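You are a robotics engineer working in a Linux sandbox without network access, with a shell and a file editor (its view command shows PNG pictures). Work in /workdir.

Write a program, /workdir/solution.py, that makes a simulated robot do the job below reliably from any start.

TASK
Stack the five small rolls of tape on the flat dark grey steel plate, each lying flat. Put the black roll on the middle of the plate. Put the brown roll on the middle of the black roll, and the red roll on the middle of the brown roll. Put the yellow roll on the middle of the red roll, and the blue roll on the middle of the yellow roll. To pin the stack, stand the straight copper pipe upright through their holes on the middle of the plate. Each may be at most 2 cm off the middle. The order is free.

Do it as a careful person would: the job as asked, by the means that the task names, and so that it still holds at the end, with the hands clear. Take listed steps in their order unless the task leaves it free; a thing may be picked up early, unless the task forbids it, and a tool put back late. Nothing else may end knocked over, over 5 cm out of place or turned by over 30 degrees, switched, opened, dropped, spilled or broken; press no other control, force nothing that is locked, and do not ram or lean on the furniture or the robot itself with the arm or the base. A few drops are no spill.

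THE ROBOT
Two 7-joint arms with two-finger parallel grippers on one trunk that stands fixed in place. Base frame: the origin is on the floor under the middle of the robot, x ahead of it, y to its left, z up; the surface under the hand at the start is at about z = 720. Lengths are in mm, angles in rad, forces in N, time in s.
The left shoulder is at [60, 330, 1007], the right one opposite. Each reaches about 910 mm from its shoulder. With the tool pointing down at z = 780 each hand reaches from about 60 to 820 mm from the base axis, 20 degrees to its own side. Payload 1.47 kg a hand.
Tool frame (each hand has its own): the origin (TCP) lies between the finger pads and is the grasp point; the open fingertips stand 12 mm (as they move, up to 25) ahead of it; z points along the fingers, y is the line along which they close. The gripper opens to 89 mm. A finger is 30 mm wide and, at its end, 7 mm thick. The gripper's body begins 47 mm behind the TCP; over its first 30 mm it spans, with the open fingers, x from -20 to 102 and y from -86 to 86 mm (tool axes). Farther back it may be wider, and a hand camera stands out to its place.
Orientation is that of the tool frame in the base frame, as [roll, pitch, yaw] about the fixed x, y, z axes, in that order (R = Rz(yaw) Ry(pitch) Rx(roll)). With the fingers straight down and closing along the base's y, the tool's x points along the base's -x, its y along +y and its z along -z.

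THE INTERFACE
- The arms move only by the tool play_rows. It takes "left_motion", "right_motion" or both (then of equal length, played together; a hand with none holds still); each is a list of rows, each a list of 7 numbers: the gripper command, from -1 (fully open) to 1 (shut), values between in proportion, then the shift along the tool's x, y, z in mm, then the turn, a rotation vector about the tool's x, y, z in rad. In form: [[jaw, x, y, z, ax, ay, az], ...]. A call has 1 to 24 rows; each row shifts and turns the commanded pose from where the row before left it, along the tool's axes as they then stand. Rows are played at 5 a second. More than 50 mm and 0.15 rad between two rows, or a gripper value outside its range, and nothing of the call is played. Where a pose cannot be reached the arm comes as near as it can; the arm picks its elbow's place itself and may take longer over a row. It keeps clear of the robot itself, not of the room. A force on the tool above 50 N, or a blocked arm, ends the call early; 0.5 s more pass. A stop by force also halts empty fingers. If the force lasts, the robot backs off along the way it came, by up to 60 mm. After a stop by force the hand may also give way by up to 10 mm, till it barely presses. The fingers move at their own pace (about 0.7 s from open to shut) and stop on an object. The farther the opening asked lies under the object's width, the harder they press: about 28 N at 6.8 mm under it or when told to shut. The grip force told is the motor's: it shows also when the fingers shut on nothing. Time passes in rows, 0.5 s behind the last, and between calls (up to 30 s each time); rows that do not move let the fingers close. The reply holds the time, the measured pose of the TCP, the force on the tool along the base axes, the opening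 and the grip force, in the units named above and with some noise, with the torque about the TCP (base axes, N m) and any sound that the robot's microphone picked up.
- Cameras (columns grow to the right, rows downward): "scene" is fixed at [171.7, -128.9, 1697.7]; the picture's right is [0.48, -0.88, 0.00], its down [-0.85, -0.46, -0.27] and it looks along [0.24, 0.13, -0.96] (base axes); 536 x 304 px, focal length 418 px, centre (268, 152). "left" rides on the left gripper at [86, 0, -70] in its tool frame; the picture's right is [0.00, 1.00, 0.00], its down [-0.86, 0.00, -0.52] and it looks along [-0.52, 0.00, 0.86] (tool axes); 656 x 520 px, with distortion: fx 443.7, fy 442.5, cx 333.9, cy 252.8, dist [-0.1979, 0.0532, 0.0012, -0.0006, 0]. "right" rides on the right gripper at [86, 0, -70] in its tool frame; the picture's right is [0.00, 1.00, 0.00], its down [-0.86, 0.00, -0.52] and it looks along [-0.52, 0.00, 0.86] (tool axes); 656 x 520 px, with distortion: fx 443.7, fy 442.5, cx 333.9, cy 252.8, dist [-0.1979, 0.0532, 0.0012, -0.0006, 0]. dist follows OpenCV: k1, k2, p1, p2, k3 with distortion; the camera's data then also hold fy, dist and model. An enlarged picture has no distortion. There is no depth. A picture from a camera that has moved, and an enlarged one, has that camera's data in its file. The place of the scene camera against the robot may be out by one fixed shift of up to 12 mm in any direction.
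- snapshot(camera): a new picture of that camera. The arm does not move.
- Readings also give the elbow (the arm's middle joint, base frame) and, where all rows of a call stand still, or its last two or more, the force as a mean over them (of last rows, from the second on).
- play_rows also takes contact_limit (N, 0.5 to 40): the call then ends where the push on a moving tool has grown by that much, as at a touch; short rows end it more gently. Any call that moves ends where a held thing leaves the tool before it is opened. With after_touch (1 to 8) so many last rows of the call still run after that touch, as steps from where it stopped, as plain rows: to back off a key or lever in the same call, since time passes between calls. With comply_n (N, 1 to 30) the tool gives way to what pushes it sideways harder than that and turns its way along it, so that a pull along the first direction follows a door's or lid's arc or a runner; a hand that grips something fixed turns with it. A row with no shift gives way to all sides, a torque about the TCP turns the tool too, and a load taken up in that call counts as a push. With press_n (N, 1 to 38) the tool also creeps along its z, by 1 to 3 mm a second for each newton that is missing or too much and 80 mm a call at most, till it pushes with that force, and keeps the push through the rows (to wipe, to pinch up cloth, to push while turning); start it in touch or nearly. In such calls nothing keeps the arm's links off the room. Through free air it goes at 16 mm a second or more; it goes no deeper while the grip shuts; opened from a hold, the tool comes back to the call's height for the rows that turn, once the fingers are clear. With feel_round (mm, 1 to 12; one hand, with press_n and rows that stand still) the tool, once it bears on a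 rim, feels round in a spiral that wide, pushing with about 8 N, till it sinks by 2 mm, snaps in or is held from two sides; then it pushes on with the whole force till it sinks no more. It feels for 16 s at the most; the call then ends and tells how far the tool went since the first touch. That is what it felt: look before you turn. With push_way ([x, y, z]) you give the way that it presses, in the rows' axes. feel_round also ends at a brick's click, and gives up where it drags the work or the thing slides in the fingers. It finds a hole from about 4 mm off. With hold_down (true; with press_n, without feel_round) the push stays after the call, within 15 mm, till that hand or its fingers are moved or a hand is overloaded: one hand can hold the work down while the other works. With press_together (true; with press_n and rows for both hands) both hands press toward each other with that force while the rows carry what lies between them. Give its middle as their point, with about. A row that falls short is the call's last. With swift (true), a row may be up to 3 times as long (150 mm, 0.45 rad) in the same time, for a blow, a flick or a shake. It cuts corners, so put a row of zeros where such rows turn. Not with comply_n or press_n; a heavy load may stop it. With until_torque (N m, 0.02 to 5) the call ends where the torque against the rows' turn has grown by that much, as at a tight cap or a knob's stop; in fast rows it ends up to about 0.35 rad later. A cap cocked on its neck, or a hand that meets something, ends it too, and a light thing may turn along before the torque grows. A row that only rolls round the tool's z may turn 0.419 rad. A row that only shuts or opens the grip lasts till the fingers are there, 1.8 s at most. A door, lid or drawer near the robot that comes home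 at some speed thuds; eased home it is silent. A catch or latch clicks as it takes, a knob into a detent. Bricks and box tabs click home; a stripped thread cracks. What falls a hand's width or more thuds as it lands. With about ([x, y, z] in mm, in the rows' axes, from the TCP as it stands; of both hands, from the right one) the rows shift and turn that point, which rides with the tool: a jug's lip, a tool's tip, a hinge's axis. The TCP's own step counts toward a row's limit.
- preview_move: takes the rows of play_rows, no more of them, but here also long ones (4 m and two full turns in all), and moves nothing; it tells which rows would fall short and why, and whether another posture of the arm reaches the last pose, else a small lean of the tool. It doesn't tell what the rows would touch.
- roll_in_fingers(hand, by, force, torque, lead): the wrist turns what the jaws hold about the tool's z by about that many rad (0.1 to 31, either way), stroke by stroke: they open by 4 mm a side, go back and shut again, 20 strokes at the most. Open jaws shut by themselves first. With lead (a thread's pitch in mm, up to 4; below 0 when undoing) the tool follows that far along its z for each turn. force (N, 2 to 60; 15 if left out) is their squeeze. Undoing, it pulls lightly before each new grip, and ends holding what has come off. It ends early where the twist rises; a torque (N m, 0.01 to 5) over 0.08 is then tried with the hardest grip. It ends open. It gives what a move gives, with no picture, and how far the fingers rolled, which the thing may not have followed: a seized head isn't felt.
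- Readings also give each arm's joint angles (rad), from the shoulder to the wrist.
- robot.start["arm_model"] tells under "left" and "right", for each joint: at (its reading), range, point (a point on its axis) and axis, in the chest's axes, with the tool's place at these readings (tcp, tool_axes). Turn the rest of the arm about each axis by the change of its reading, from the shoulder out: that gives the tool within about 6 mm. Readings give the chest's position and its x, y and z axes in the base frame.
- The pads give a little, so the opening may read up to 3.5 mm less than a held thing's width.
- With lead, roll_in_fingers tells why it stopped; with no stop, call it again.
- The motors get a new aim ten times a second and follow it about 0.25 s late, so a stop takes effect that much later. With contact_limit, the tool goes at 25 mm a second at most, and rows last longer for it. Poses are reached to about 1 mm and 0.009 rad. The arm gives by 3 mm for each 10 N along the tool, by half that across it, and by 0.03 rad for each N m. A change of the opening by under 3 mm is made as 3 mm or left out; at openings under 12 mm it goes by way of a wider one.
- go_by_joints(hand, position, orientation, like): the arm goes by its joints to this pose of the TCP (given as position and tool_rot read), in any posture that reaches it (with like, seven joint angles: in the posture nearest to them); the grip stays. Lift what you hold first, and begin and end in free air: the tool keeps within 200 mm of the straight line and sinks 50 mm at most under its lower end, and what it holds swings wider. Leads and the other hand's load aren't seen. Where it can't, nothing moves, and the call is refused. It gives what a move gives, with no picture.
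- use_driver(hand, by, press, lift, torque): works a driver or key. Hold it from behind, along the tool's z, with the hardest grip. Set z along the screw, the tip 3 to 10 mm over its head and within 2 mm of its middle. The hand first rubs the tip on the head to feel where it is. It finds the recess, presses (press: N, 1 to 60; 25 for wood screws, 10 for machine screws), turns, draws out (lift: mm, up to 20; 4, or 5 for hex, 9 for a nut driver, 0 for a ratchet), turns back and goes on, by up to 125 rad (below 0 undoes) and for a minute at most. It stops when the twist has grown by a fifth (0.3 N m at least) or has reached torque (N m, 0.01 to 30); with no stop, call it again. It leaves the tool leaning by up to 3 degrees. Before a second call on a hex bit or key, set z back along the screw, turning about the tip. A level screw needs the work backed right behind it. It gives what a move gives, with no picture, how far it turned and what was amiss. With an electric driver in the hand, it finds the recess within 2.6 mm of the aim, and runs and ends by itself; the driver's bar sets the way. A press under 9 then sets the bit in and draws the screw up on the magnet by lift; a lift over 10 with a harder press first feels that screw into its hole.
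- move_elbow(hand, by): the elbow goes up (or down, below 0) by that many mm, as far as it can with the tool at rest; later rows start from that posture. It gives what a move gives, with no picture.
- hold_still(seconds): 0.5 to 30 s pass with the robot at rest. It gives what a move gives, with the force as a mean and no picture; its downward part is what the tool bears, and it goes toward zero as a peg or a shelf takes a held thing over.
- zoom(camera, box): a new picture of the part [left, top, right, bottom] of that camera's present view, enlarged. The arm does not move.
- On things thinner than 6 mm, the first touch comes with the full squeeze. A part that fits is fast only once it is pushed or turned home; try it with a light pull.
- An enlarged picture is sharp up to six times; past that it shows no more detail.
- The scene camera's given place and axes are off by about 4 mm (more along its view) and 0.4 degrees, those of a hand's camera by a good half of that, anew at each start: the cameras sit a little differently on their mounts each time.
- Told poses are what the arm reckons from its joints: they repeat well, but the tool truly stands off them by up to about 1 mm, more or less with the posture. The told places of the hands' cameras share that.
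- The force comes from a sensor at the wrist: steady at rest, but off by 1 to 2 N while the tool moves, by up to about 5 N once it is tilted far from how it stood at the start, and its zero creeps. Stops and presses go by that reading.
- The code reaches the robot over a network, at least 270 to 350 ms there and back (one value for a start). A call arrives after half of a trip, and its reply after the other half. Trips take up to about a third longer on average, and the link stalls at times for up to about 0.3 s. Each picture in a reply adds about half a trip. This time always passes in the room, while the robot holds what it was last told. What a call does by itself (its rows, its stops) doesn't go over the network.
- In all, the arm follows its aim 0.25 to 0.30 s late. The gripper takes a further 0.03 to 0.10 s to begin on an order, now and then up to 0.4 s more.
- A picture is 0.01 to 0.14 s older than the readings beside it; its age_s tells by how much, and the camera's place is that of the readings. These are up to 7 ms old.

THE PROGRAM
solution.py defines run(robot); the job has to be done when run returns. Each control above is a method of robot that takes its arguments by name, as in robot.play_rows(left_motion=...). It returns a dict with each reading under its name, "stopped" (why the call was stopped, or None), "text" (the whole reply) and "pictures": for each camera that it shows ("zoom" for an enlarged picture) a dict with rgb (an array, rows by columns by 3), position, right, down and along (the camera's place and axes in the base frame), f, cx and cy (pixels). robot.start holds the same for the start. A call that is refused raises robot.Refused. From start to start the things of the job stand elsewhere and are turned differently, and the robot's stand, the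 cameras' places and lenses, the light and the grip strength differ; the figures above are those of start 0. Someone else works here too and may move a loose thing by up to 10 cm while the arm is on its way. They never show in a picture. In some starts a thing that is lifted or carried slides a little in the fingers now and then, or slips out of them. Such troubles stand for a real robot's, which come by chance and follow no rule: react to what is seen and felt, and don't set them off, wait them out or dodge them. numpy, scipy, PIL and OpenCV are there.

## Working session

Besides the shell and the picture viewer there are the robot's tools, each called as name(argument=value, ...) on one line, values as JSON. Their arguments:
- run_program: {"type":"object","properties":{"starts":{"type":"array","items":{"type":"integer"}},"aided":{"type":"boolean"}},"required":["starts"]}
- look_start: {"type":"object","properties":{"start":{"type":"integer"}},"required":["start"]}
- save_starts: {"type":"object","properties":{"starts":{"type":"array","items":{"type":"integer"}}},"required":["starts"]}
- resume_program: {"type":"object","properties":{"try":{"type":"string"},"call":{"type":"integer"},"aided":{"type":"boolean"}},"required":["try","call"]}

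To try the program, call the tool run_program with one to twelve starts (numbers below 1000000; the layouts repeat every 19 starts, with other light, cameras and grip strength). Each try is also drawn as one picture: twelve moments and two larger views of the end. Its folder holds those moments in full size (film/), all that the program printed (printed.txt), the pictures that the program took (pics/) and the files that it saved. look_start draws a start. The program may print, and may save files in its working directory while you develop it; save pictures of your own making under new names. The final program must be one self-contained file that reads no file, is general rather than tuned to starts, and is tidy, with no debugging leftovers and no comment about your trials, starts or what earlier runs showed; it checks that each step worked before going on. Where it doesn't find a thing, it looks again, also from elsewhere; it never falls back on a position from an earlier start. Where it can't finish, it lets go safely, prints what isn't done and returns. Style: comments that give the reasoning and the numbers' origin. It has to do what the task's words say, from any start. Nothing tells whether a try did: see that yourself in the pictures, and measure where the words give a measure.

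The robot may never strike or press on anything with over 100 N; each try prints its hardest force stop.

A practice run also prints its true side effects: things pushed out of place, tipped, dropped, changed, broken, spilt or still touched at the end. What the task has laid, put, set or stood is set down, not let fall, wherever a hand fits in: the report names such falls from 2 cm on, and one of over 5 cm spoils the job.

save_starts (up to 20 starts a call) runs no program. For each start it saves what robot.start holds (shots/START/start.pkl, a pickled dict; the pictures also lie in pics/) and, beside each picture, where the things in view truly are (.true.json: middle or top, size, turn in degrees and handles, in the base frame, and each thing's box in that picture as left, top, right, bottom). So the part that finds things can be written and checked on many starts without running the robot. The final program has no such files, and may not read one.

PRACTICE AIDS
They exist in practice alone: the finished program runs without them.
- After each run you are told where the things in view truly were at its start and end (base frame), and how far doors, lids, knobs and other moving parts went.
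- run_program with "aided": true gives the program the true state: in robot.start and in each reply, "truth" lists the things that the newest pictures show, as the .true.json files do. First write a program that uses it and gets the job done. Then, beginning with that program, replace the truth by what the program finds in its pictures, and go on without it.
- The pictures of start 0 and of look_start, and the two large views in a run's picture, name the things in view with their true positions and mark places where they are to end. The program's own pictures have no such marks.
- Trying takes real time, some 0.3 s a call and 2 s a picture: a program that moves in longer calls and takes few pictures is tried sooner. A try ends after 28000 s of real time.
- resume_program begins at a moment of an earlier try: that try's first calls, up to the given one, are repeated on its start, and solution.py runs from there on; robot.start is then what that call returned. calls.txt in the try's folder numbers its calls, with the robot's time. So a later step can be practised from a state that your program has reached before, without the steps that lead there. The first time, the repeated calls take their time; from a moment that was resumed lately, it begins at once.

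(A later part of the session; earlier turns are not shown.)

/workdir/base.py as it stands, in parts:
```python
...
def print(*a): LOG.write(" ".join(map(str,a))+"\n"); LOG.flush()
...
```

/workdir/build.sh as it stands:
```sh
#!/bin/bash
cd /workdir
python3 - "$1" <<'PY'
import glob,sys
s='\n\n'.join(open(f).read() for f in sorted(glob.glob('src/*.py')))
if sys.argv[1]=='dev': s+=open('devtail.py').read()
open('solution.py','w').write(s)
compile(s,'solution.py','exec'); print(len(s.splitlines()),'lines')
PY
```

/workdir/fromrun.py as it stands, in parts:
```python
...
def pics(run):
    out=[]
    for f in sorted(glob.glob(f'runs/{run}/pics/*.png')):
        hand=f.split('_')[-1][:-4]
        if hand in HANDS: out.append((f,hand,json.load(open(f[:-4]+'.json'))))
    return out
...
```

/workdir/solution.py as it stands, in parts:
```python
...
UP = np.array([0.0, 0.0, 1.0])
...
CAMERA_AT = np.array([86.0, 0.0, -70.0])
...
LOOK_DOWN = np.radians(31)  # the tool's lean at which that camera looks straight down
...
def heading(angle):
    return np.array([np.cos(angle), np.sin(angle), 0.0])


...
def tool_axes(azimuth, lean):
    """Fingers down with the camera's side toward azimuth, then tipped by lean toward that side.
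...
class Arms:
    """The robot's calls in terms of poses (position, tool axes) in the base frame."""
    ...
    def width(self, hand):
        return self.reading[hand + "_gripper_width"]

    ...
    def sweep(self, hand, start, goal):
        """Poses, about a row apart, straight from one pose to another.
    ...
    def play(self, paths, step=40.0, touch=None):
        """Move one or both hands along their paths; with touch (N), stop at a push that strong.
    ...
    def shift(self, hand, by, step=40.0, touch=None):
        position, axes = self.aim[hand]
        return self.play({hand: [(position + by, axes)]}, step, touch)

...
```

```bash
cd /workdir && cat > probe.py <<'E'
def run(robot):
    s = robot.start
    print("stopped:", s.get("stopped"))
    for k in ("t", "right_position", "right_tool_rot", "right_gripper_width", "right_grip_force", "right_contact_force"):
        print(k, s.get(k))
    print([l for l in s.get("text", "").split("\n") if "heard" in l or "sound" in l])
    for cam in ("right", "scene"):
        r = robot.snapshot(camera=cam)
        print(cam, [(t["centre"], t["tilt"]) for t in r.get("truth", []) if "insul" in t["name"]])
E
cp probe.py solution.py
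python3 - <<'E'
exec(open('fromrun.py').read().split("if __name__")[0])
for run in ('016_start519','016_start521'):
    P=pics(run)
    print(run,[(k,p[0].split('/')[-1],np.round(p[2]['position']).astype(int).tolist()) for k,p in enumerate(P) if p[2]['position'][2]<1120][:14])
E
sed -n 15,40p runs/017_start519/dbg.txt | cut -c1-260
```

```text
016_start519 [(0, '000_left.png', [363, 109, 1099]), (1, '000_right.png', [335, -195, 1099]), (38, '081_right.png', [553, -150, 889]), (39, '085_right.png', [478, -70, 890]), (64, '143_right.png', [606, -205, 889]), (65, '148_right.png', [633, -45, 940]), (90, '200_right.png', [680, 6, 889]), (91, '205_right.png', [645, -38, 930]), (92, '210_right.png', [692, -9, 849]), (93, '214_right.png', [693, -9, 898]), (94, '218_left.png', [728, 161, 888]), (95, '222_left.png', [632, -46, 919]), (96, '225_left.png', [679, -74, 876]), (97, '229_left.png', [679, -74, 928])]
016_start521 [(0, '000_left.png', [350, 157, 1088]), (1, '000_right.png', [497, -301, 1037]), (38, '084_left.png', [379, -377, 891]), (39, '090_left.png', [574, 56, 941]), (64, '144_right.png', [591, 183, 888]), (89, '198_left.png', [594, -12, 887]), (90, '203_left.png', [585, 49, 927]), (91, '206_left.png', [633, 22, 848]), (92, '210_left.png', [632, 21, 897]), (93, '214_left.png', [696, 204, 886]), (94, '219_left.png', [572, 56, 917]), (95, '223_left.png', [620, 28, 878]), (96, '228_left.png', [621, 28, 927]), (97, '232_right.png', [608, -216, 876])]
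  130 lower (right, 44.85, 5.00) -> 0.35
  132 take (right, black roll, 58.00, [497.8, -168.4, 747.1], az20/lean20, arr) -> True
  135 travel (right, [582.4, -73.1, 844.1], az30/lean20) -> None j [0.21, 0.36, 0.24, 2.1, -0.15, 0.35, 0.03] elbow 1264
   pic 38 call 71 right
  135 measure_held_roll (.) -> 1.71 mid [-3.9, 0.7, 8.7] tilt 1.49 world [582.7, -74.5, 825.8] (TRUE, [583.0, -74.0, 826.0], 0) w 57.20
   STOP call 72 stopped in row 10 (right hand): the held thing left the tool; the commanded
 ! set_roll_down (right, black, [630.0, -45.6, 732.0], az30/lean20) -> the black roll isn't held as it should be
  142 let_go () -> None
  147 travel (right, [440.0, -330.1, 1060.0], az0/lean31) -> None j [-0.0, -0.76, 0.01, 2.62, 0.0, 0.74, 0.0] elbow 1256
  186 survey (1) -> None {black:[630.2, -45.9, 750.2], brown:[672.1, 171.0, 738.2], red:[592.2, -249.2, 738.2], yellow:[563.1, 106.2, 738.2], blue:[412.4, -163.3, 738.2]} {centre:[630.2, -45.6, 732.0], turn:1.57, score:3.94} {centre:[395.5, 68.7, 731.0], axis:
  220 travel (left, [440.0, 329.9, 1060.0], az0/lean31) -> None j [0.69, -0.89, -0.53, 2.58, -0.68, 0.91, 0.52] elbow 1226
  222 straighten (left) -> None j [0.0, -0.75, 0.0, 2.62, -0.0, 0.74, 0.0] [-102.0, 330.1, 1257.0]
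  225 travel (right, [440.0, -330.1, 1060.0], az0/lean31) -> None j [-2.34, 0.94, 2.54, 2.56, -0.78, 0.98, 0.6] elbow 1214
  231 straighten (right) -> None j [-0.0, -0.75, 0.0, 2.61, 0.0, 0.74, -0.0] [-101.8, -329.9, 1257.0]
  231 plan_roll (black, [630.2, -45.6, 732.0]) -> (right, (0.52, 0.35), (0.52, 0.35))
  236 travel (right, [630.2, -45.9, 804.1], az30/lean20) -> None j [0.28, 0.58, 0.18, 1.87, -0.19, 0.35, 0.06] elbow 1223
   pic 63 call 117 right
  236 sight_roll (., black) -> {centre:[630.2, -46.1, 750.2], axis:[0.0, 0.0, 1.0], radius:17.88, excess:-0.08, support:1.00, colour:black} TRUE [630.0, -45.0, 741.0] 0
  241 lower (right, 45.85, 5.00) -> -0.35
  243 take (right, black roll, 58.00, [630.2, -46.1, 759.1], az30/lean20, arr) -> True
  245 travel (right, [582.5, -73.1, 844.1], az30/lean20) -> None j [0.21, 0.35, 0.24, 2.1, -0.14, 0.35, 0.02] elbow 1264
   pic 64 call 122 right
  245 measure_held_roll (.) -> 0.99 mid [-3.4, 0.7, 8.6] tilt 1.59 world [582.9, -74.7, 827.0] (TRUE, [583.0, -74.0, 827.0], 0) w 56.80
   pic 65 call 126 right
  252 measure_held_roll (.) -> 0.21 mid [-3.3, 0.9, 8.5] tilt 0.33 world [630.3, -45.8, 745.7] (TRUE, [630.0, -45.0, 746.0], 1) w 56.80
   STOP call 127 stopped in row 9 (right hand): the force on the tool changed by as much as 
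```

resume_program(try="016_start519", call=126, aided=true)

```text
start 519: the program ran to its end; ended at 269 s after 2 calls; force stops 0; side effects: table odd tipped; table odd is still touched; picture: runs/018_start519/film.png
truly, at the start (base frame, mm): insulating tape middle [498.0, -168.0, 729.0], turned 174.0 degrees; steel wall plate middle [630.0, -45.0, 726.0], turned -90.0 degrees; insulating tape middle [672.0, 172.0, 729.0], turned -118.0 degrees; insulating tape middle [592.0, -249.0, 729.0], turned -136.0 degrees; insulating tape middle [563.0, 107.0, 729.0], turned -83.0 degrees; insulating tape middle [412.0, -163.0, 729.0], turned -120.0 degrees; copper joint middle [393.0, 70.0, 731.0], turned -90.0 degrees; large brass nipple middle [420.0, 245.0, 745.0], turned -30.0 degrees; duct tape middle [480.0, -20.0, 743.0], turned -125.0 degrees; brass elbow middle [395.0, -70.0, 735.0], turned -134.0 degrees; additive bottle middle [539.0, -381.0, 805.0], turned -132.0 degrees; large waste socket middle [570.0, 270.0, 768.0], turned -152.0 degrees; medium brass nipple middle [480.0, 270.0, 740.0], turned 10.0 degrees; large brass nipple middle [400.0, 290.0, 745.0], turned -50.0 degrees; medium brass nipple middle [460.0, 320.0, 740.0], turned -10.0 degrees; flux tin middle [710.0, -280.0, 835.0], turned -130.0 degrees
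truly, at the end (base frame, mm): insulating tape middle [617.0, -30.0, 742.0], turned 109.0 degrees; steel wall plate middle [630.0, -45.0, 726.0], turned -90.0 degrees; insulating tape middle [672.0, 172.0, 729.0], turned -118.0 degrees; insulating tape middle [592.0, -249.0, 729.0], turned -136.0 degrees; insulating tape middle [563.0, 107.0, 729.0], turned -83.0 degrees; insulating tape middle [412.0, -163.0, 729.0], turned -120.0 degrees; copper joint middle [393.0, 70.0, 731.0], turned -90.0 degrees; duct tape middle [480.0, -20.0, 743.0], turned -125.0 degrees; brass elbow middle [395.0, -70.0, 735.0], turned -134.0 degrees; flue elbow middle [876.0, -47.0, 821.0], turned -90.0 degrees; small carton middle [710.0, -283.0, 760.0], turned -110.0 degrees; flux tin middle [710.0, -280.0, 835.0], turned -130.0 degrees; deep cable coil middle [890.0, -60.0, 770.0], turned -90.0 degrees; gas cartridge middle [830.0, 180.0, 822.0], turned -120.0 degrees; large brass nipple middle [390.0, 335.0, 745.0], turned -70.0 degrees; large waste socket middle [570.0, 270.0, 768.0], turned -152.0 degrees
stopped: stopped in row 12 (right hand): the held thing left the tool; the commanded pose is now the measured one
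t 267.4
right_position [634.2, -41.7, 778.3]
right_tool_rot [-3.136, -0.361, 0.515]
right_gripper_width 23.2
right_grip_force 0.0
right_contact_force [-0.8, 0.5, 2.1]
[]
right [([617.0, -30.0, 741.0], 179), ([672.0, 172.0, 729.0], 0), ([592.0, -249.0, 729.0], 0), ([563.0, 107.0, 729.0], 0), ([412.0, -163.0, 729.0], 0)]
scene [([617.0, -30.0, 742.0], 179), ([672.0, 172.0, 729.0], 0), ([592.0, -249.0, 729.0], 0), ([563.0, 107.0, 729.0], 0), ([412.0, -163.0, 729.0], 0)]
```

resume_program(try="016_start519", call=74, aided=true)

```text
start 519: the program ran to its end; ended at 153 s after 2 calls; force stops 0; side effects: table odd tipped; picture: runs/019_start519/film.png
truly, at the start (base frame, mm): insulating tape middle [498.0, -168.0, 729.0], turned 174.0 degrees; steel wall plate middle [630.0, -45.0, 726.0], turned -90.0 degrees; insulating tape middle [672.0, 172.0, 729.0], turned -118.0 degrees; insulating tape middle [592.0, -249.0, 729.0], turned -136.0 degrees; insulating tape middle [563.0, 107.0, 729.0], turned -83.0 degrees; insulating tape middle [412.0, -163.0, 729.0], turned -120.0 degrees; copper joint middle [393.0, 70.0, 731.0], turned -90.0 degrees; large brass nipple middle [420.0, 245.0, 745.0], turned -30.0 degrees; duct tape middle [480.0, -20.0, 743.0], turned -125.0 degrees; brass elbow middle [395.0, -70.0, 735.0], turned -134.0 degrees; additive bottle middle [539.0, -381.0, 805.0], turned -132.0 degrees; large waste socket middle [570.0, 270.0, 768.0], turned -152.0 degrees; medium brass nipple middle [480.0, 270.0, 740.0], turned 10.0 degrees; large brass nipple middle [400.0, 290.0, 745.0], turned -50.0 degrees; medium brass nipple middle [460.0, 320.0, 740.0], turned -10.0 degrees; flux tin middle [710.0, -280.0, 835.0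], turned -130.0 degrees
truly, at the end (base frame, mm): insulating tape middle [605.0, -148.0, 729.0], turned -26.0 degrees; steel wall plate middle [630.0, -45.0, 726.0], turned -90.0 degrees; insulating tape middle [672.0, 172.0, 729.0], turned -118.0 degrees; insulating tape middle [592.0, -249.0, 729.0], turned -136.0 degrees; insulating tape middle [563.0, 107.0, 729.0], turned -83.0 degrees; insulating tape middle [412.0, -163.0, 729.0], turned -120.0 degrees; copper joint middle [393.0, 70.0, 731.0], turned -90.0 degrees; duct tape middle [480.0, -20.0, 743.0], turned -125.0 degrees; brass elbow middle [395.0, -70.0, 735.0], turned -134.0 degrees; flux tin middle [710.0, -280.0, 835.0], turned -130.0 degrees; small carton middle [710.0, -283.0, 760.0], turned -110.0 degrees; flue elbow middle [876.0, -47.0, 821.0], turned -90.0 degrees; additive bottle middle [539.0, -381.0, 805.0], turned -132.0 degrees; deep cable coil middle [890.0, -60.0, 770.0], turned -90.0 degrees; large brass nipple middle [390.0, 335.0, 745.0], turned -70.0 degrees; large brass nipple middle [400.0, 290.0, 745.0], turned -50.0 degrees
stopped: stopped in row 22 (right hand): the held thing left the tool; the commanded pose is now the measured one
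t 151.8
right_position [583.0, -73.4, 845.0]
right_tool_rot [3.138, -0.349, 0.524]
right_gripper_width 0.0
right_grip_force 21.4
right_contact_force [-0.7, -0.1, -0.6]
[]
right [([605.0, -148.0, 730.0], 178), ([672.0, 172.0, 729.0], 0), ([592.0, -249.0, 729.0], 0), ([563.0, 107.0, 729.0], 0), ([412.0, -163.0, 729.0], 0)]
scene [([605.0, -148.0, 729.0], 180), ([672.0, 172.0, 729.0], 0), ([592.0, -249.0, 729.0], 0), ([563.0, 107.0, 729.0], 0), ([412.0, -163.0, 729.0], 0)]
```

resume_program(try="016_start521", call=74, aided=true)

```text
start 521: the program ran to its end; ended at 151 s after 2 calls; force stops 0; side effects: table odd tipped; picture: runs/020_start521/film.png
truly, at the start (base frame, mm): insulating tape middle [356.0, -324.0, 729.0], turned -102.0 degrees; steel wall plate middle [570.0, 57.0, 726.0], turned -89.0 degrees; insulating tape middle [643.0, 185.0, 729.0], turned 151.0 degrees; insulating tape middle [539.0, -229.0, 729.0], turned -179.0 degrees; insulating tape middle [557.0, 176.0, 729.0], turned -9.0 degrees; insulating tape middle [414.0, -189.0, 729.0], turned 122.0 degrees; copper joint middle [343.0, 70.0, 731.0], turned -90.0 degrees; flux tin middle [660.0, -280.0, 835.0], turned -130.0 degrees; additive bottle middle [489.0, -381.0, 805.0], turned -132.0 degrees; small carton middle [660.0, -283.0, 760.0], turned -110.0 degrees; spray can middle [660.0, -505.0, 840.0], turned -135.0 degrees; solder tin middle [800.0, -280.0, 785.0], turned -152.0 degrees; large waste socket middle [520.0, 270.0, 768.0], turned -152.0 degrees; large brass nipple middle [370.0, 245.0, 745.0], turned -30.0 degrees; medium brass nipple middle [430.0, 270.0, 740.0], turned 10.0 degrees; additive bottle middle [399.0, -471.0, 805.0],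 turned -132.0 degrees
truly, at the end (base frame, mm): insulating tape middle [545.0, 128.0, 744.0], turned 47.0 degrees; steel wall plate middle [570.0, 57.0, 726.0], turned -89.0 degrees; insulating tape middle [643.0, 185.0, 729.0], turned 151.0 degrees; insulating tape middle [539.0, -229.0, 729.0], turned -179.0 degrees; insulating tape middle [557.0, 178.0, 729.0], turned -9.0 degrees; insulating tape middle [414.0, -189.0, 729.0], turned 122.0 degrees; copper joint middle [343.0, 70.0, 731.0], turned -90.0 degrees; duct tape middle [430.0, -20.0, 743.0], turned -125.0 degrees; large waste socket middle [520.0, 270.0, 768.0], turned -152.0 degrees; gas cartridge middle [780.0, 180.0, 822.0], turned -120.0 degrees; additive bottle middle [489.0, -381.0, 805.0], turned -132.0 degrees; medium brass nipple middle [430.0, 270.0, 740.0], turned 10.0 degrees; brass elbow middle [345.0, -70.0, 735.0], turned -134.0 degrees; flue elbow middle [826.0, -47.0, 821.0], turned -90.0 degrees; large brass nipple middle [370.0, 245.0, 745.0], turned -30.0 degrees; deep cable coil middle [840.0, -60.0, 770.0], turned -90.0 degrees
stopped: stopped in row 5 (left hand): the held thing left the tool; the commanded pose is now the measured one
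t 149.8
right_position [439.7, -330.3, 1060.2]
right_tool_rot [-3.138, -0.545, -0.005]
right_gripper_width 88.8
right_grip_force 0.1
right_contact_force [-1.0, -1.2, -1.4]
[]
right [([545.0, 128.0, 744.0], 173), ([643.0, 185.0, 729.0], 0), ([539.0, -229.0, 729.0], 0), ([557.0, 178.0, 729.0], 0), ([414.0, -189.0, 729.0], 0)]
scene [([545.0, 128.0, 744.0], 173), ([643.0, 185.0, 729.0], 0), ([539.0, -229.0, 729.0], 0), ([557.0, 178.0, 729.0], 0), ([414.0, -189.0, 729.0], 0)]
```

```bash
cd /workdir && cat > t_slips2.py <<'E'
import glob,pickle,os,sys,numpy as np
for d in sorted(glob.glob('runs/*/log.pkl')):
    try: start,data=pickle.load(open(d,'rb'))
    except Exception: continue
    last={}; truth=start.get('truth'); carries=0
    for n,(name,k,r) in enumerate(data,1):
        if r.get('truth'): truth=r['truth']
        if 'left_position' not in r: continue
        for h in ('left','right'):
            rows=k.get(h+'_motion'); w=r[h+'_gripper_width']
            if rows and len(rows)==1 and rows[0][0]==1 and w>40 and h not in last: last[h]=(r['t'],w,r[h+'_position']); carries+=1
            elif h in last and w<50 and (not rows or rows[0][0]==1):
                seen={}
                for _,_,r2 in data[n:n+45]:
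                    for t in r2.get('truth') or []:
                        if 'insul' in t['name']: seen[tuple(np.round(np.array(t['centre'])/8))]=(t['centre'],t['tilt'])
                print(d[5:-8],'call',n,'dt %.1f'%(r['t']-last[h][0]),'from',np.round(last[h][2]),'at',np.round(r[h+'_position']),'w',w,(r['stopped'] or '')[:18],'tilts',[(c,t) for c,t in seen.values() if t>3],len(seen))
                del last[h]
            elif h in last and rows and rows[0][0]<1: del last[h]
E
python3 t_slips2.py | cut -c1-260
```

```text
005_start9 call 67 dt 2.3 from [687.  92. 747.] at [625. -16. 821.] w 0.0 stopped in row 7 ( tilts [] 5
009_start4 call 85 dt 3.0 from [680. 187. 748.] at [607. -53. 822.] w 0.0 stopped in row 11  tilts [] 5
009_start8 call 97 dt 5.5 from [572.  60. 759.] at [572.  57. 828.] w 0.0 stopped in row 7 ( tilts [] 6
010_start11 call 94 dt 8.0 from [ 524. -137.  748.] at [ 616. -149.  780.] w 0.0 stopped in row 5 ( tilts [([593.0, -3.0, 737.0], 18), ([507.0, 177.0, 740.0], 24)] 5
011_start1 call 258 dt 1.8 from [ 587. -194.  748.] at [ 593. -152.  790.] w 0.0 stopped in row 4 ( tilts [([491.0, -257.0, 729.0], 180)] 5
011_start1 call 306 dt 1.9 from [ 588. -194.  748.] at [ 596. -133.  799.] w 0.0 stopped in row 5 ( tilts [([491.0, -257.0, 729.0], 180)] 5
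011_start1 call 355 dt 2.4 from [ 586. -204.  747.] at [606. -63. 840.] w 0.0 stopped in row 8 ( tilts [([491.0, -257.0, 729.0], 180)] 5
011_start1 call 403 dt 2.4 from [ 599. -118.  747.] at [610. -34. 841.] w 0.0 stopped in row 7 ( tilts [([541.0, -61.0, 729.0], 180), ([491.0, -257.0, 729.0], 180)] 5
011_start11 call 234 dt 2.5 from [485. 138. 746.] at [600.  37. 858.] w 0.0 stopped in row 8 ( tilts [] 5
017_start519 call 72 dt 6.6 from [ 499. -169.  748.] at [630. -44. 785.] w 0.0 stopped in row 10  tilts [] 5
```

```bash
cd /workdir && cat > probe.py <<'E'
import numpy as np, cv2
def run(robot):
    r = robot.snapshot(camera="right"); p = r["pictures"]["right"]
    P = np.array(p["position"])
    t = min((t for t in r["truth"] if "insul" in t["name"]), key=lambda t: np.linalg.norm(np.array(t["centre"]) - P))
    print(t)
    l, u, rr, b = t["box"]; cx, cy = (l + rr) / 2, (u + b) / 2; h = max(rr - l, b - u) * 0.62
    z = robot.zoom(camera="right", box=[int(cx - h * 1.26), int(cy - h), int(cx + h * 1.26), int(cy + h)])["pictures"]["zoom"]["rgb"]
    cv2.imwrite("z0.png", np.ascontiguousarray(z[:, :, ::-1]))
    # sideways, to see the wall and the core
    robot.play_rows(right_motion=[[-0.7, -25, 0, -8, 0, 0, 0]] * 3 + [[-0.7, 0, 0, 0, 0, 0, 0]])
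    r = robot.snapshot(camera="right")
    t = min((q for q in r["truth"] if "insul" in q["name"]), key=lambda q: np.linalg.norm(np.array(q["centre"]) - t["centre"]))
    l, u, rr, b = t["box"]; cx, cy = (l + rr) / 2, (u + b) / 2; h = max(rr - l, b - u) * 0.62
    z = robot.zoom(camera="right", box=[int(cx - h * 1.26), max(0,int(cy - h)), int(cx + h * 1.26), int(cy + h)])["pictures"]["zoom"]["rgb"]
    cv2.imwrite("z1.png", np.ascontiguousarray(z[:, :, ::-1]))
E
cp probe.py solution.py
```

```text
(no output)
```

resume_program(try="016_start519", call=69, aided=true)

```text
start 519: the program crashed; ended at 140 s after 1 calls; force stops 0; side effects: none; picture: runs/021_start519/film.png
truly, at the start (base frame, mm): insulating tape middle [498.0, -168.0, 729.0], turned 174.0 degrees; steel wall plate middle [630.0, -45.0, 726.0], turned -90.0 degrees; insulating tape middle [672.0, 172.0, 729.0], turned -118.0 degrees; insulating tape middle [592.0, -249.0, 729.0], turned -136.0 degrees; insulating tape middle [563.0, 107.0, 729.0], turned -83.0 degrees; insulating tape middle [412.0, -163.0, 729.0], turned -120.0 degrees; copper joint middle [393.0, 70.0, 731.0], turned -90.0 degrees; large brass nipple middle [420.0, 245.0, 745.0], turned -30.0 degrees; duct tape middle [480.0, -20.0, 743.0], turned -125.0 degrees; brass elbow middle [395.0, -70.0, 735.0], turned -134.0 degrees; additive bottle middle [539.0, -381.0, 805.0], turned -132.0 degrees; large waste socket middle [570.0, 270.0, 768.0], turned -152.0 degrees; medium brass nipple middle [480.0, 270.0, 740.0], turned 10.0 degrees; large brass nipple middle [400.0, 290.0, 745.0], turned -50.0 degrees; medium brass nipple middle [460.0, 320.0, 740.0], turned -10.0 degrees; flux tin middle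 [710.0, -280.0, 835.0], turned -130.0 degrees
truly, at the end (base frame, mm): insulating tape middle [512.0, -112.0, 729.0], turned 170.0 degrees; steel wall plate middle [630.0, -45.0, 726.0], turned -90.0 degrees; insulating tape middle [672.0, 172.0, 729.0], turned -118.0 degrees; insulating tape middle [592.0, -249.0, 729.0], turned -136.0 degrees; insulating tape middle [563.0, 107.0, 729.0], turned -83.0 degrees; insulating tape middle [412.0, -163.0, 729.0], turned -120.0 degrees; copper joint middle [393.0, 70.0, 731.0], turned -90.0 degrees; duct tape middle [480.0, -20.0, 743.0], turned -125.0 degrees; brass elbow middle [395.0, -70.0, 735.0], turned -134.0 degrees; flux tin middle [710.0, -280.0, 835.0], turned -130.0 degrees; small carton middle [710.0, -283.0, 760.0], turned -110.0 degrees; additive bottle middle [539.0, -381.0, 805.0], turned -132.0 degrees; large brass nipple middle [390.0, 335.0, 745.0], turned -70.0 degrees; large brass nipple middle [400.0, 290.0, 745.0], turned -50.0 degrees; medium brass nipple middle [460.0, 320.0, 740.0], turned -10.0 degrees; large waste socket middle [570.0, 270.0, 768.0], turned -152.0 degrees
{'name': 'insulating tape', 'centre': [512.0, -112.0, 729.0], 'size': [58.0, 58.0, 18.0], 'yaw': 170.0, 'tilt': 0, 'foot_top_z': [720.0, 738.0]}
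Traceback (most recent call last):
  File "solution.py", line 7, in run
    l, u, rr, b = t["box"]; cx, cy = (l + rr) / 2, (u + b) / 2; h = max(rr - l, b - u) * 0.62
                  ~^^^^^^^
KeyError: 'box'
```

resume_program(try="016_start519", call=119, aided=true)

```text
start 519: the program crashed; ended at 254 s after 1 calls; force stops 0; side effects: table odd was dropped, not set down; picture: runs/022_start519/film.png
truly, at the start (base frame, mm): insulating tape middle [498.0, -168.0, 729.0], turned 174.0 degrees; steel wall plate middle [630.0, -45.0, 726.0], turned -90.0 degrees; insulating tape middle [672.0, 172.0, 729.0], turned -118.0 degrees; insulating tape middle [592.0, -249.0, 729.0], turned -136.0 degrees; insulating tape middle [563.0, 107.0, 729.0], turned -83.0 degrees; insulating tape middle [412.0, -163.0, 729.0], turned -120.0 degrees; copper joint middle [393.0, 70.0, 731.0], turned -90.0 degrees; large brass nipple middle [420.0, 245.0, 745.0], turned -30.0 degrees; duct tape middle [480.0, -20.0, 743.0], turned -125.0 degrees; brass elbow middle [395.0, -70.0, 735.0], turned -134.0 degrees; additive bottle middle [539.0, -381.0, 805.0], turned -132.0 degrees; large waste socket middle [570.0, 270.0, 768.0], turned -152.0 degrees; medium brass nipple middle [480.0, 270.0, 740.0], turned 10.0 degrees; large brass nipple middle [400.0, 290.0, 745.0], turned -50.0 degrees; medium brass nipple middle [460.0, 320.0, 740.0], turned -10.0 degrees; flux tin middle [710.0, -280.0, 835.0], turned -130.0 degrees
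truly, at the end (base frame, mm): insulating tape middle [584.0, -65.0, 741.0], turned 71.0 degrees; steel wall plate middle [630.0, -45.0, 726.0], turned -90.0 degrees; insulating tape middle [672.0, 172.0, 729.0], turned -118.0 degrees; insulating tape middle [592.0, -249.0, 729.0], turned -136.0 degrees; insulating tape middle [563.0, 107.0, 729.0], turned -83.0 degrees; insulating tape middle [412.0, -163.0, 729.0], turned -120.0 degrees; copper joint middle [393.0, 70.0, 731.0], turned -90.0 degrees; small carton middle [710.0, -283.0, 760.0], turned -110.0 degrees; flux tin middle [710.0, -280.0, 835.0], turned -130.0 degrees; duct tape middle [480.0, -20.0, 743.0], turned -125.0 degrees; brass elbow middle [395.0, -70.0, 735.0], turned -134.0 degrees; additive bottle middle [539.0, -381.0, 805.0], turned -132.0 degrees; solder tin middle [850.0, -280.0, 785.0], turned -152.0 degrees; deep cable coil middle [890.0, -60.0, 770.0], turned -90.0 degrees; large brass nipple middle [390.0, 335.0, 745.0], turned -70.0 degrees; large brass nipple middle [400.0, 290.0, 745.0], turned -50.0 degrees
{'name': 'insulating tape', 'centre': [592.0, -249.0, 729.0], 'size': [58.0, 58.0, 18.0], 'yaw': -136.0, 'tilt': 0, 'foot_top_z': [720.0, 738.0]}
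Traceback (most recent call last):
  File "solution.py", line 7, in run
    l, u, rr, b = t["box"]; cx, cy = (l + rr) / 2, (u + b) / 2; h = max(rr - l, b - u) * 0.62
                  ~^^^^^^^
KeyError: 'box'
```

```bash
cd /workdir && sed -n 1,70p src/a_cam.py && cat > probe.py <<'E'

def run(robot):
    arms = Arms(robot); h = "right"
    r = robot.snapshot(camera="scene")
    t = [t for t in r["truth"] if "insul" in t["name"]][0]; print(t)
    c = np.array(t["centre"], float)
    arms.opening[h] = 89
    for k, (az, slant) in enumerate([(20, 0), (20, 40), (100, 40), (-50, 40)]):
        az, slant = np.radians([az, slant])
        axes = tool_axes(az, LOOK_DOWN - slant)
        eye = c + 175 * (heading(az) * np.sin(slant) + UP * np.cos(slant))
        arms.play({h: arms.sweep(h, arms.aim[h], (eye - axes @ CAMERA_AT + (25 if slant else 0) * UP, axes))})
        p = robot.snapshot(camera=h)["pictures"][h]
        d = c - p["position"]; z = d @ p["along"]
        cx, cy = p["cx"] + p["f"] * (d @ p["right"]) / z, p["cy"] + p["f"] * (d @ p["down"]) / z
        s = 36 * p["f"] / z
        zz = robot.zoom(camera=h, box=[int(cx - s * 1.26), int(cy - s), int(cx + s * 1.26), int(cy + s)])["pictures"]["zoom"]["rgb"]
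        cv2.imwrite(f"z{k}.png", np.ascontiguousarray(zz[:, :, ::-1]))
E
./build.sh final; cat probe.py >> solution.py
```

```text
# ---------------------------------------------------------------------------------------- pictures

class View:
    """One picture with its camera: projects base-frame points to pixels and back."""

    def __init__(self, picture, hand=None):
        self.rgb = np.ascontiguousarray(picture["rgb"][:, :, :3])
        self.hand = hand
        self.told_position = np.array(picture["position"], float)
        axes = np.column_stack([picture["right"], picture["down"], picture["along"]])
        self.told_axes = Rot.from_matrix(axes).as_matrix()
        self.position, self.axes = self.told_position, self.told_axes
        self.told_focal = np.array([picture["f"], picture.get("fy", picture["f"])], float)
        self.focal, self.bloom = self.told_focal, 0.0
        # The told centre counts from the picture's corner, OpenCV from the first pixel's middle.
        self.centre = np.array([picture["cx"], picture["cy"]], float) - 0.5
        self.dist = np.array(picture.get("dist", np.zeros(5)), float)
        self.image = self.rgb.astype(np.float32)
        self.free = np.ones(self.rgb.shape[:2], np.uint8)

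    def correct(self, error):
        """Apply the camera's errors: shift (mm) and turn (rad) in its own axes, the share by which
        its focal length is off, and by how many pixels a white edge blooms outward."""
        self.position = self.told_position + self.told_axes @ error[:3]
        self.axes = self.told_axes @ Rot.from_rotvec(error[3:6]).as_matrix()
        self.focal, self.bloom = self.told_focal * (1 + error[6]), error[7]

    def pixels(self, local):
        """Pixels of points given in the camera's axes; far off the picture for those behind it."""
        depth = np.maximum(local[..., 2], 1e-3)
        x, y = np.clip(local[..., 0] / depth, -3, 3), np.clip(local[..., 1] / depth, -3, 3)
        k1, k2, p1, p2, k3 = self.dist
        r2 = x * x + y * y
        gain = 1 + r2 * (k1 + r2 * (k2 + r2 * k3))
        gain = np.where(r2 > 1.6, 2.0, gain)  # beyond the corners the lens model may fold back
        u = x * gain + 2 * p1 * x * y + p2 * (r2 + 2 * x * x)
        v = y * gain + p1 * (r2 + 2 * y * y) + 2 * p2 * x * y
        return np.stack([u, v], -1) * self.focal + self.centre

    def project(self, points):
        return self.pixels((np.asarray(points, float) - self.position) @ self.axes)

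    def local_rays(self, pixels):
        """Rays through these pixels, in the camera's axes."""
        matrix = np.array([[self.focal[0], 0, self.centre[0]], [0, self.focal[1], self.centre[1]], [0, 0, 1]])
        flat = cv2.undistortPointsIter(np.asarray(pixels, float).reshape(-1, 1, 2), matrix, self.dist, None, None,
                                       (cv2.TERM_CRITERIA_COUNT, 20, 0))[:, 0]
        return np.column_stack([flat, np.ones(len(flat))])

    def sample(self, pixels):
        """Colours at a 2-D array of pixels, and whether each shows the room (not a finger)."""
        where = np.ascontiguousarray(pixels, np.float32)
        colours = cv2.remap(self.image, where, None, cv2.INTER_LINEAR, borderMode=cv2.BORDER_REPLICATE)
        return colours, cv2.remap(self.free, where, None, cv2.INTER_NEAREST) > 0

    def mask_fingers(self, width):
        """Blank out the hand's own fingers and their links at this opening."""
        for low, high in finger_boxes(width):
            corners = np.array(list(itertools.product(*zip(low - 2, high + 2))))
            edges = np.concatenate([np.linspace(a, b, 6) for a in corners for b in corners])
            outline = self.pixels((edges - CAMERA_AT) @ CAMERA_AXES)
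            cv2.fillConvexPoly(self.free, cv2.convexHull(np.clip(outline, -2000, 2000).astype(np.int32)), 0)


class Calibration:
    """Each hand camera's errors, from rolls that were seen from several sides and distances."""

    # What is to be expected of the errors: shift, turn, focal length and bloom.
    SPREAD = np.array([2.5, 2.5, 2.5, 0.005, 0.005, 0.005, 0.01, 0.5])

1999 lines
```

resume_program(try="016_start519", call=69, aided=true)

```text
start 519: the program ran to its end; ended at 162 s after 13 calls; force stops 0; side effects: none; picture: runs/023_start519/film.png
truly, at the start (base frame, mm): insulating tape middle [498.0, -168.0, 729.0], turned 174.0 degrees; steel wall plate middle [630.0, -45.0, 726.0], turned -90.0 degrees; insulating tape middle [672.0, 172.0, 729.0], turned -118.0 degrees; insulating tape middle [592.0, -249.0, 729.0], turned -136.0 degrees; insulating tape middle [563.0, 107.0, 729.0], turned -83.0 degrees; insulating tape middle [412.0, -163.0, 729.0], turned -120.0 degrees; copper joint middle [393.0, 70.0, 731.0], turned -90.0 degrees; large brass nipple middle [420.0, 245.0, 745.0], turned -30.0 degrees; duct tape middle [480.0, -20.0, 743.0], turned -125.0 degrees; brass elbow middle [395.0, -70.0, 735.0], turned -134.0 degrees; additive bottle middle [539.0, -381.0, 805.0], turned -132.0 degrees; large waste socket middle [570.0, 270.0, 768.0], turned -152.0 degrees; medium brass nipple middle [480.0, 270.0, 740.0], turned 10.0 degrees; large brass nipple middle [400.0, 290.0, 745.0], turned -50.0 degrees; medium brass nipple middle [460.0, 320.0, 740.0], turned -10.0 degrees; flux tin middle [710.0, -280.0, 835.0], turned -130.0 degrees
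truly, at the end (base frame, mm): insulating tape middle [512.0, -112.0, 729.0], turned 170.0 degrees; steel wall plate middle [630.0, -45.0, 726.0], turned -90.0 degrees; insulating tape middle [672.0, 172.0, 729.0], turned -118.0 degrees; insulating tape middle [563.0, 107.0, 729.0], turned -83.0 degrees; insulating tape middle [412.0, -163.0, 729.0], turned -120.0 degrees; copper joint middle [393.0, 70.0, 731.0], turned -90.0 degrees; duct tape middle [480.0, -20.0, 743.0], turned -125.0 degrees; brass elbow middle [395.0, -70.0, 735.0], turned -134.0 degrees; flux tin middle [710.0, -280.0, 835.0], turned -130.0 degrees; small carton middle [710.0, -283.0, 760.0], turned -110.0 degrees; additive bottle middle [539.0, -381.0, 805.0], turned -132.0 degrees; large brass nipple middle [390.0, 335.0, 745.0], turned -70.0 degrees; large brass nipple middle [400.0, 290.0, 745.0], turned -50.0 degrees; medium brass nipple middle [460.0, 320.0, 740.0], turned -10.0 degrees; large waste socket middle [570.0, 270.0, 768.0], turned -152.0 degrees; medium brass nipple middle [400.0, 375.0, 740.0], turned -90.0 degrees
{'name': 'insulating tape', 'centre': [512.0, -112.0, 729.0], 'size': [58.0, 58.0, 18.0], 'yaw': 170.0, 'tilt': 0, 'foot_top_z': [720.0, 738.0]}
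```

resume_program(try="016_start519", call=74, aided=true)

```text
start 519: the program ran to its end; ended at 171 s after 13 calls; force stops 0; side effects: table odd was dropped, not set down; picture: runs/024_start519/film.png
truly, at the start (base frame, mm): insulating tape middle [498.0, -168.0, 729.0], turned 174.0 degrees; steel wall plate middle [630.0, -45.0, 726.0], turned -90.0 degrees; insulating tape middle [672.0, 172.0, 729.0], turned -118.0 degrees; insulating tape middle [592.0, -249.0, 729.0], turned -136.0 degrees; insulating tape middle [563.0, 107.0, 729.0], turned -83.0 degrees; insulating tape middle [412.0, -163.0, 729.0], turned -120.0 degrees; copper joint middle [393.0, 70.0, 731.0], turned -90.0 degrees; large brass nipple middle [420.0, 245.0, 745.0], turned -30.0 degrees; duct tape middle [480.0, -20.0, 743.0], turned -125.0 degrees; brass elbow middle [395.0, -70.0, 735.0], turned -134.0 degrees; additive bottle middle [539.0, -381.0, 805.0], turned -132.0 degrees; large waste socket middle [570.0, 270.0, 768.0], turned -152.0 degrees; medium brass nipple middle [480.0, 270.0, 740.0], turned 10.0 degrees; large brass nipple middle [400.0, 290.0, 745.0], turned -50.0 degrees; medium brass nipple middle [460.0, 320.0, 740.0], turned -10.0 degrees; flux tin middle [710.0, -280.0, 835.0], turned -130.0 degrees
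truly, at the end (base frame, mm): insulating tape middle [549.0, -62.0, 736.0], turned 144.0 degrees; steel wall plate middle [630.0, -45.0, 726.0], turned -90.0 degrees; insulating tape middle [672.0, 172.0, 729.0], turned -118.0 degrees; insulating tape middle [563.0, 107.0, 729.0], turned -83.0 degrees; insulating tape middle [412.0, -163.0, 729.0], turned -120.0 degrees; copper joint middle [393.0, 70.0, 731.0], turned -90.0 degrees; duct tape middle [480.0, -20.0, 743.0], turned -125.0 degrees; flux tin middle [710.0, -280.0, 835.0], turned -130.0 degrees; brass elbow middle [395.0, -70.0, 735.0], turned -134.0 degrees; small carton middle [710.0, -283.0, 760.0], turned -110.0 degrees; large brass nipple middle [390.0, 335.0, 745.0], turned -70.0 degrees; large brass nipple middle [400.0, 290.0, 745.0], turned -50.0 degrees; medium brass nipple middle [460.0, 320.0, 740.0], turned -10.0 degrees; large waste socket middle [570.0, 270.0, 768.0], turned -152.0 degrees; medium brass nipple middle [400.0, 375.0, 740.0], turned -90.0 degrees; large brass nipple middle [420.0, 245.0, 745.0], turned -30.0 degrees
{'name': 'insulating tape', 'centre': [584.0, -73.0, 827.0], 'size': [58.0, 58.0, 18.0], 'yaw': 70.0, 'tilt': 0, 'foot_top_z': [818.0, 836.0]}
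```

```bash
cd /workdir && ls runs/023_start519 && python3 - <<'E'
import cv2,numpy as np
ims=[cv2.imread(f'runs/023_start519/z{k}.png') for k in range(4)]
print([i.shape for i in ims])
ims=[cv2.resize(i,(630,500)) for i in ims]
g=np.vstack([np.hstack(ims[:2]),np.hstack(ims[2:])])
g=(255*(g/255.)**0.6).astype('u1')
cv2.imwrite('pics/zoomroll.png',g)
E
```

```text
calls.txt
film
film.png
pics
printed.txt
solution.py
z0.png
z1.png
z2.png
z3.png
[(521, 656, 3), (521, 656, 3), (521, 656, 3), (521, 656, 3)]
```

View /workdir/pics/zoomroll.png

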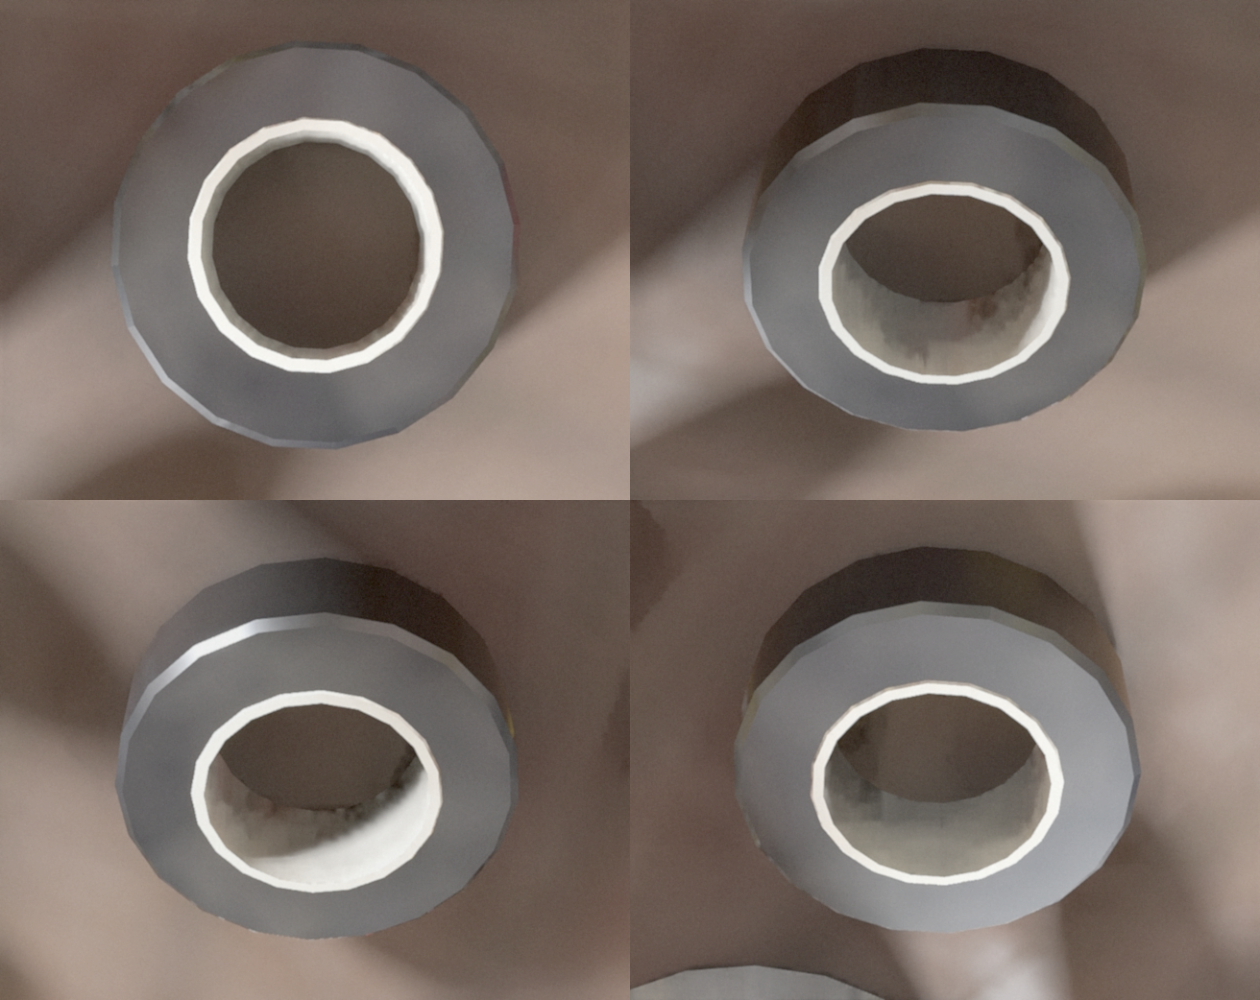

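```bash
cd /workdir && cat > probe.py <<'E'

def run(robot):
    arms = Arms(robot)
    arms.opening["right"] = 0
    at, ax = arms.aim["right"]
    arms.shift("right", 150 * UP)
    goal = np.array([520.0, -100, 980]), tool_axes(np.radians(90), np.radians(85))
    print(arms.play({"right": arms.sweep("right", arms.aim["right"], goal)}), arms.width("right"))
    c = goal[0] + goal[1] @ np.array([-6, 0, 17.0])
    h = "left"
    for k, (az, slant) in enumerate([(90, 90), (60, 80), (110, 65), (90, 50)]):
        az, slant = np.radians([az, slant])
        axes = tool_axes(az, LOOK_DOWN - slant)
        eye = c + 230 * (heading(az) * np.sin(slant) + UP * np.cos(slant))
        print(arms.play({h: arms.sweep(h, arms.aim[h], (eye - axes @ CAMERA_AT, axes))}))
        p = robot.snapshot(camera=h)["pictures"][h]
        d = c - p["position"]; z = d @ p["along"]
        cx, cy = p["cx"] + p["f"] * (d @ p["right"]) / z, p["cy"] + p["f"] * (d @ p["down"]) / z
        s = 40 * p["f"] / z
        zz = robot.zoom(camera=h, box=[int(cx - s * 1.26), int(cy - s), int(cx + s * 1.26), int(cy + s)])["pictures"]["zoom"]["rgb"]
        cv2.imwrite(f"z{k}.png", np.ascontiguousarray(zz[:, :, ::-1]))
E
./build.sh final; cat probe.py >> solution.py; grep -n -v snapshot runs/016_start514/calls.txt | sed -n 22,36p
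```

```text
1999 lines
48:48 81.1 s play_rows
51:51 84.1 s play_rows
54:54 88.8 s play_rows
57:57 91.6 s play_rows
60:60 94.5 s play_rows
63:63 127.7 s play_rows
64:64 129.8 s go_by_joints
65:65 133.1 s play_rows
66:66 135.8 s go_by_joints
67:67 141.2 s play_rows
69:69 144.6 s play_rows
70:70 147.0 s play_rows
71:71 151.1 s play_rows
73:73 155.0 s play_rows
74:74 156.3 s play_rows
```

resume_program(try="016_start514", call=71, aided=true)

```text
start 514: the program ran to its end; ended at 175 s after 14 calls; force stops 0; side effects: table odd tipped; table odd is still touched; picture: runs/025_start514/film.png
truly, at the start (base frame, mm): insulating tape middle [404.0, -304.0, 729.0], turned 12.0 degrees; steel wall plate middle [658.0, -6.0, 726.0], turned -83.0 degrees; insulating tape middle [606.0, 146.0, 729.0], turned 170.0 degrees; insulating tape middle [588.0, -194.0, 729.0], turned -161.0 degrees; insulating tape middle [530.0, 92.0, 729.0], turned -92.0 degrees; insulating tape middle [446.0, -175.0, 729.0], turned 106.0 degrees; copper joint middle [393.0, 70.0, 731.0], turned -90.0 degrees; flux tin middle [710.0, -280.0, 835.0], turned -130.0 degrees; additive bottle middle [539.0, -381.0, 805.0], turned -132.0 degrees; large waste socket middle [570.0, 270.0, 768.0], turned -152.0 degrees; small carton middle [710.0, -283.0, 760.0], turned -110.0 degrees; gas cartridge middle [830.0, 180.0, 822.0], turned -120.0 degrees; medium brass nipple middle [480.0, 270.0, 740.0], turned 10.0 degrees; spray can middle [710.0, -505.0, 840.0], turned -135.0 degrees; large brass nipple middle [420.0, 245.0, 745.0], turned -30.0 degrees; additive bottle middle [449.0, -471.0, 805.0], turned -132.0 degrees
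truly, at the end (base frame, mm): insulating tape middle [519.0, -84.0, 976.0], turned 131.0 degrees; steel wall plate middle [658.0, -6.0, 726.0], turned -83.0 degrees; insulating tape middle [606.0, 146.0, 729.0], turned 170.0 degrees; insulating tape middle [588.0, -194.0, 729.0], turned -161.0 degrees; insulating tape middle [530.0, 92.0, 729.0], turned -92.0 degrees; insulating tape middle [446.0, -175.0, 729.0], turned 106.0 degrees; copper joint middle [393.0, 70.0, 731.0], turned -90.0 degrees; duct tape middle [480.0, -20.0, 743.0], turned -125.0 degrees; brass elbow middle [395.0, -70.0, 735.0], turned -134.0 degrees; flux tin middle [710.0, -280.0, 835.0], turned -130.0 degrees; additive bottle middle [539.0, -381.0, 805.0], turned -132.0 degrees; small carton middle [710.0, -283.0, 760.0], turned -110.0 degrees; flue elbow middle [876.0, -47.0, 821.0], turned -90.0 degrees; additive bottle middle [449.0, -471.0, 805.0], turned -132.0 degrees; large waste socket middle [570.0, 270.0, 768.0], turned -152.0 degrees; solder tin middle [850.0, -280.0, 785.0], turned -152.0 degrees
True 57.5
True
True
True
True
```

```bash
cd /workdir && python3 - <<'E'
import cv2,numpy as np
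ims=[cv2.imread(f'runs/025_start514/z{k}.png') for k in range(4)]
ims=[cv2.resize(i,(630,500)) for i in ims]
g=np.vstack([np.hstack(ims[:2]),np.hstack(ims[2:])])
g=(255*(g/255.)**0.6).astype('u1')
cv2.imwrite('pics/zoomroll.png',g)
E
```

```text
(no output)
```

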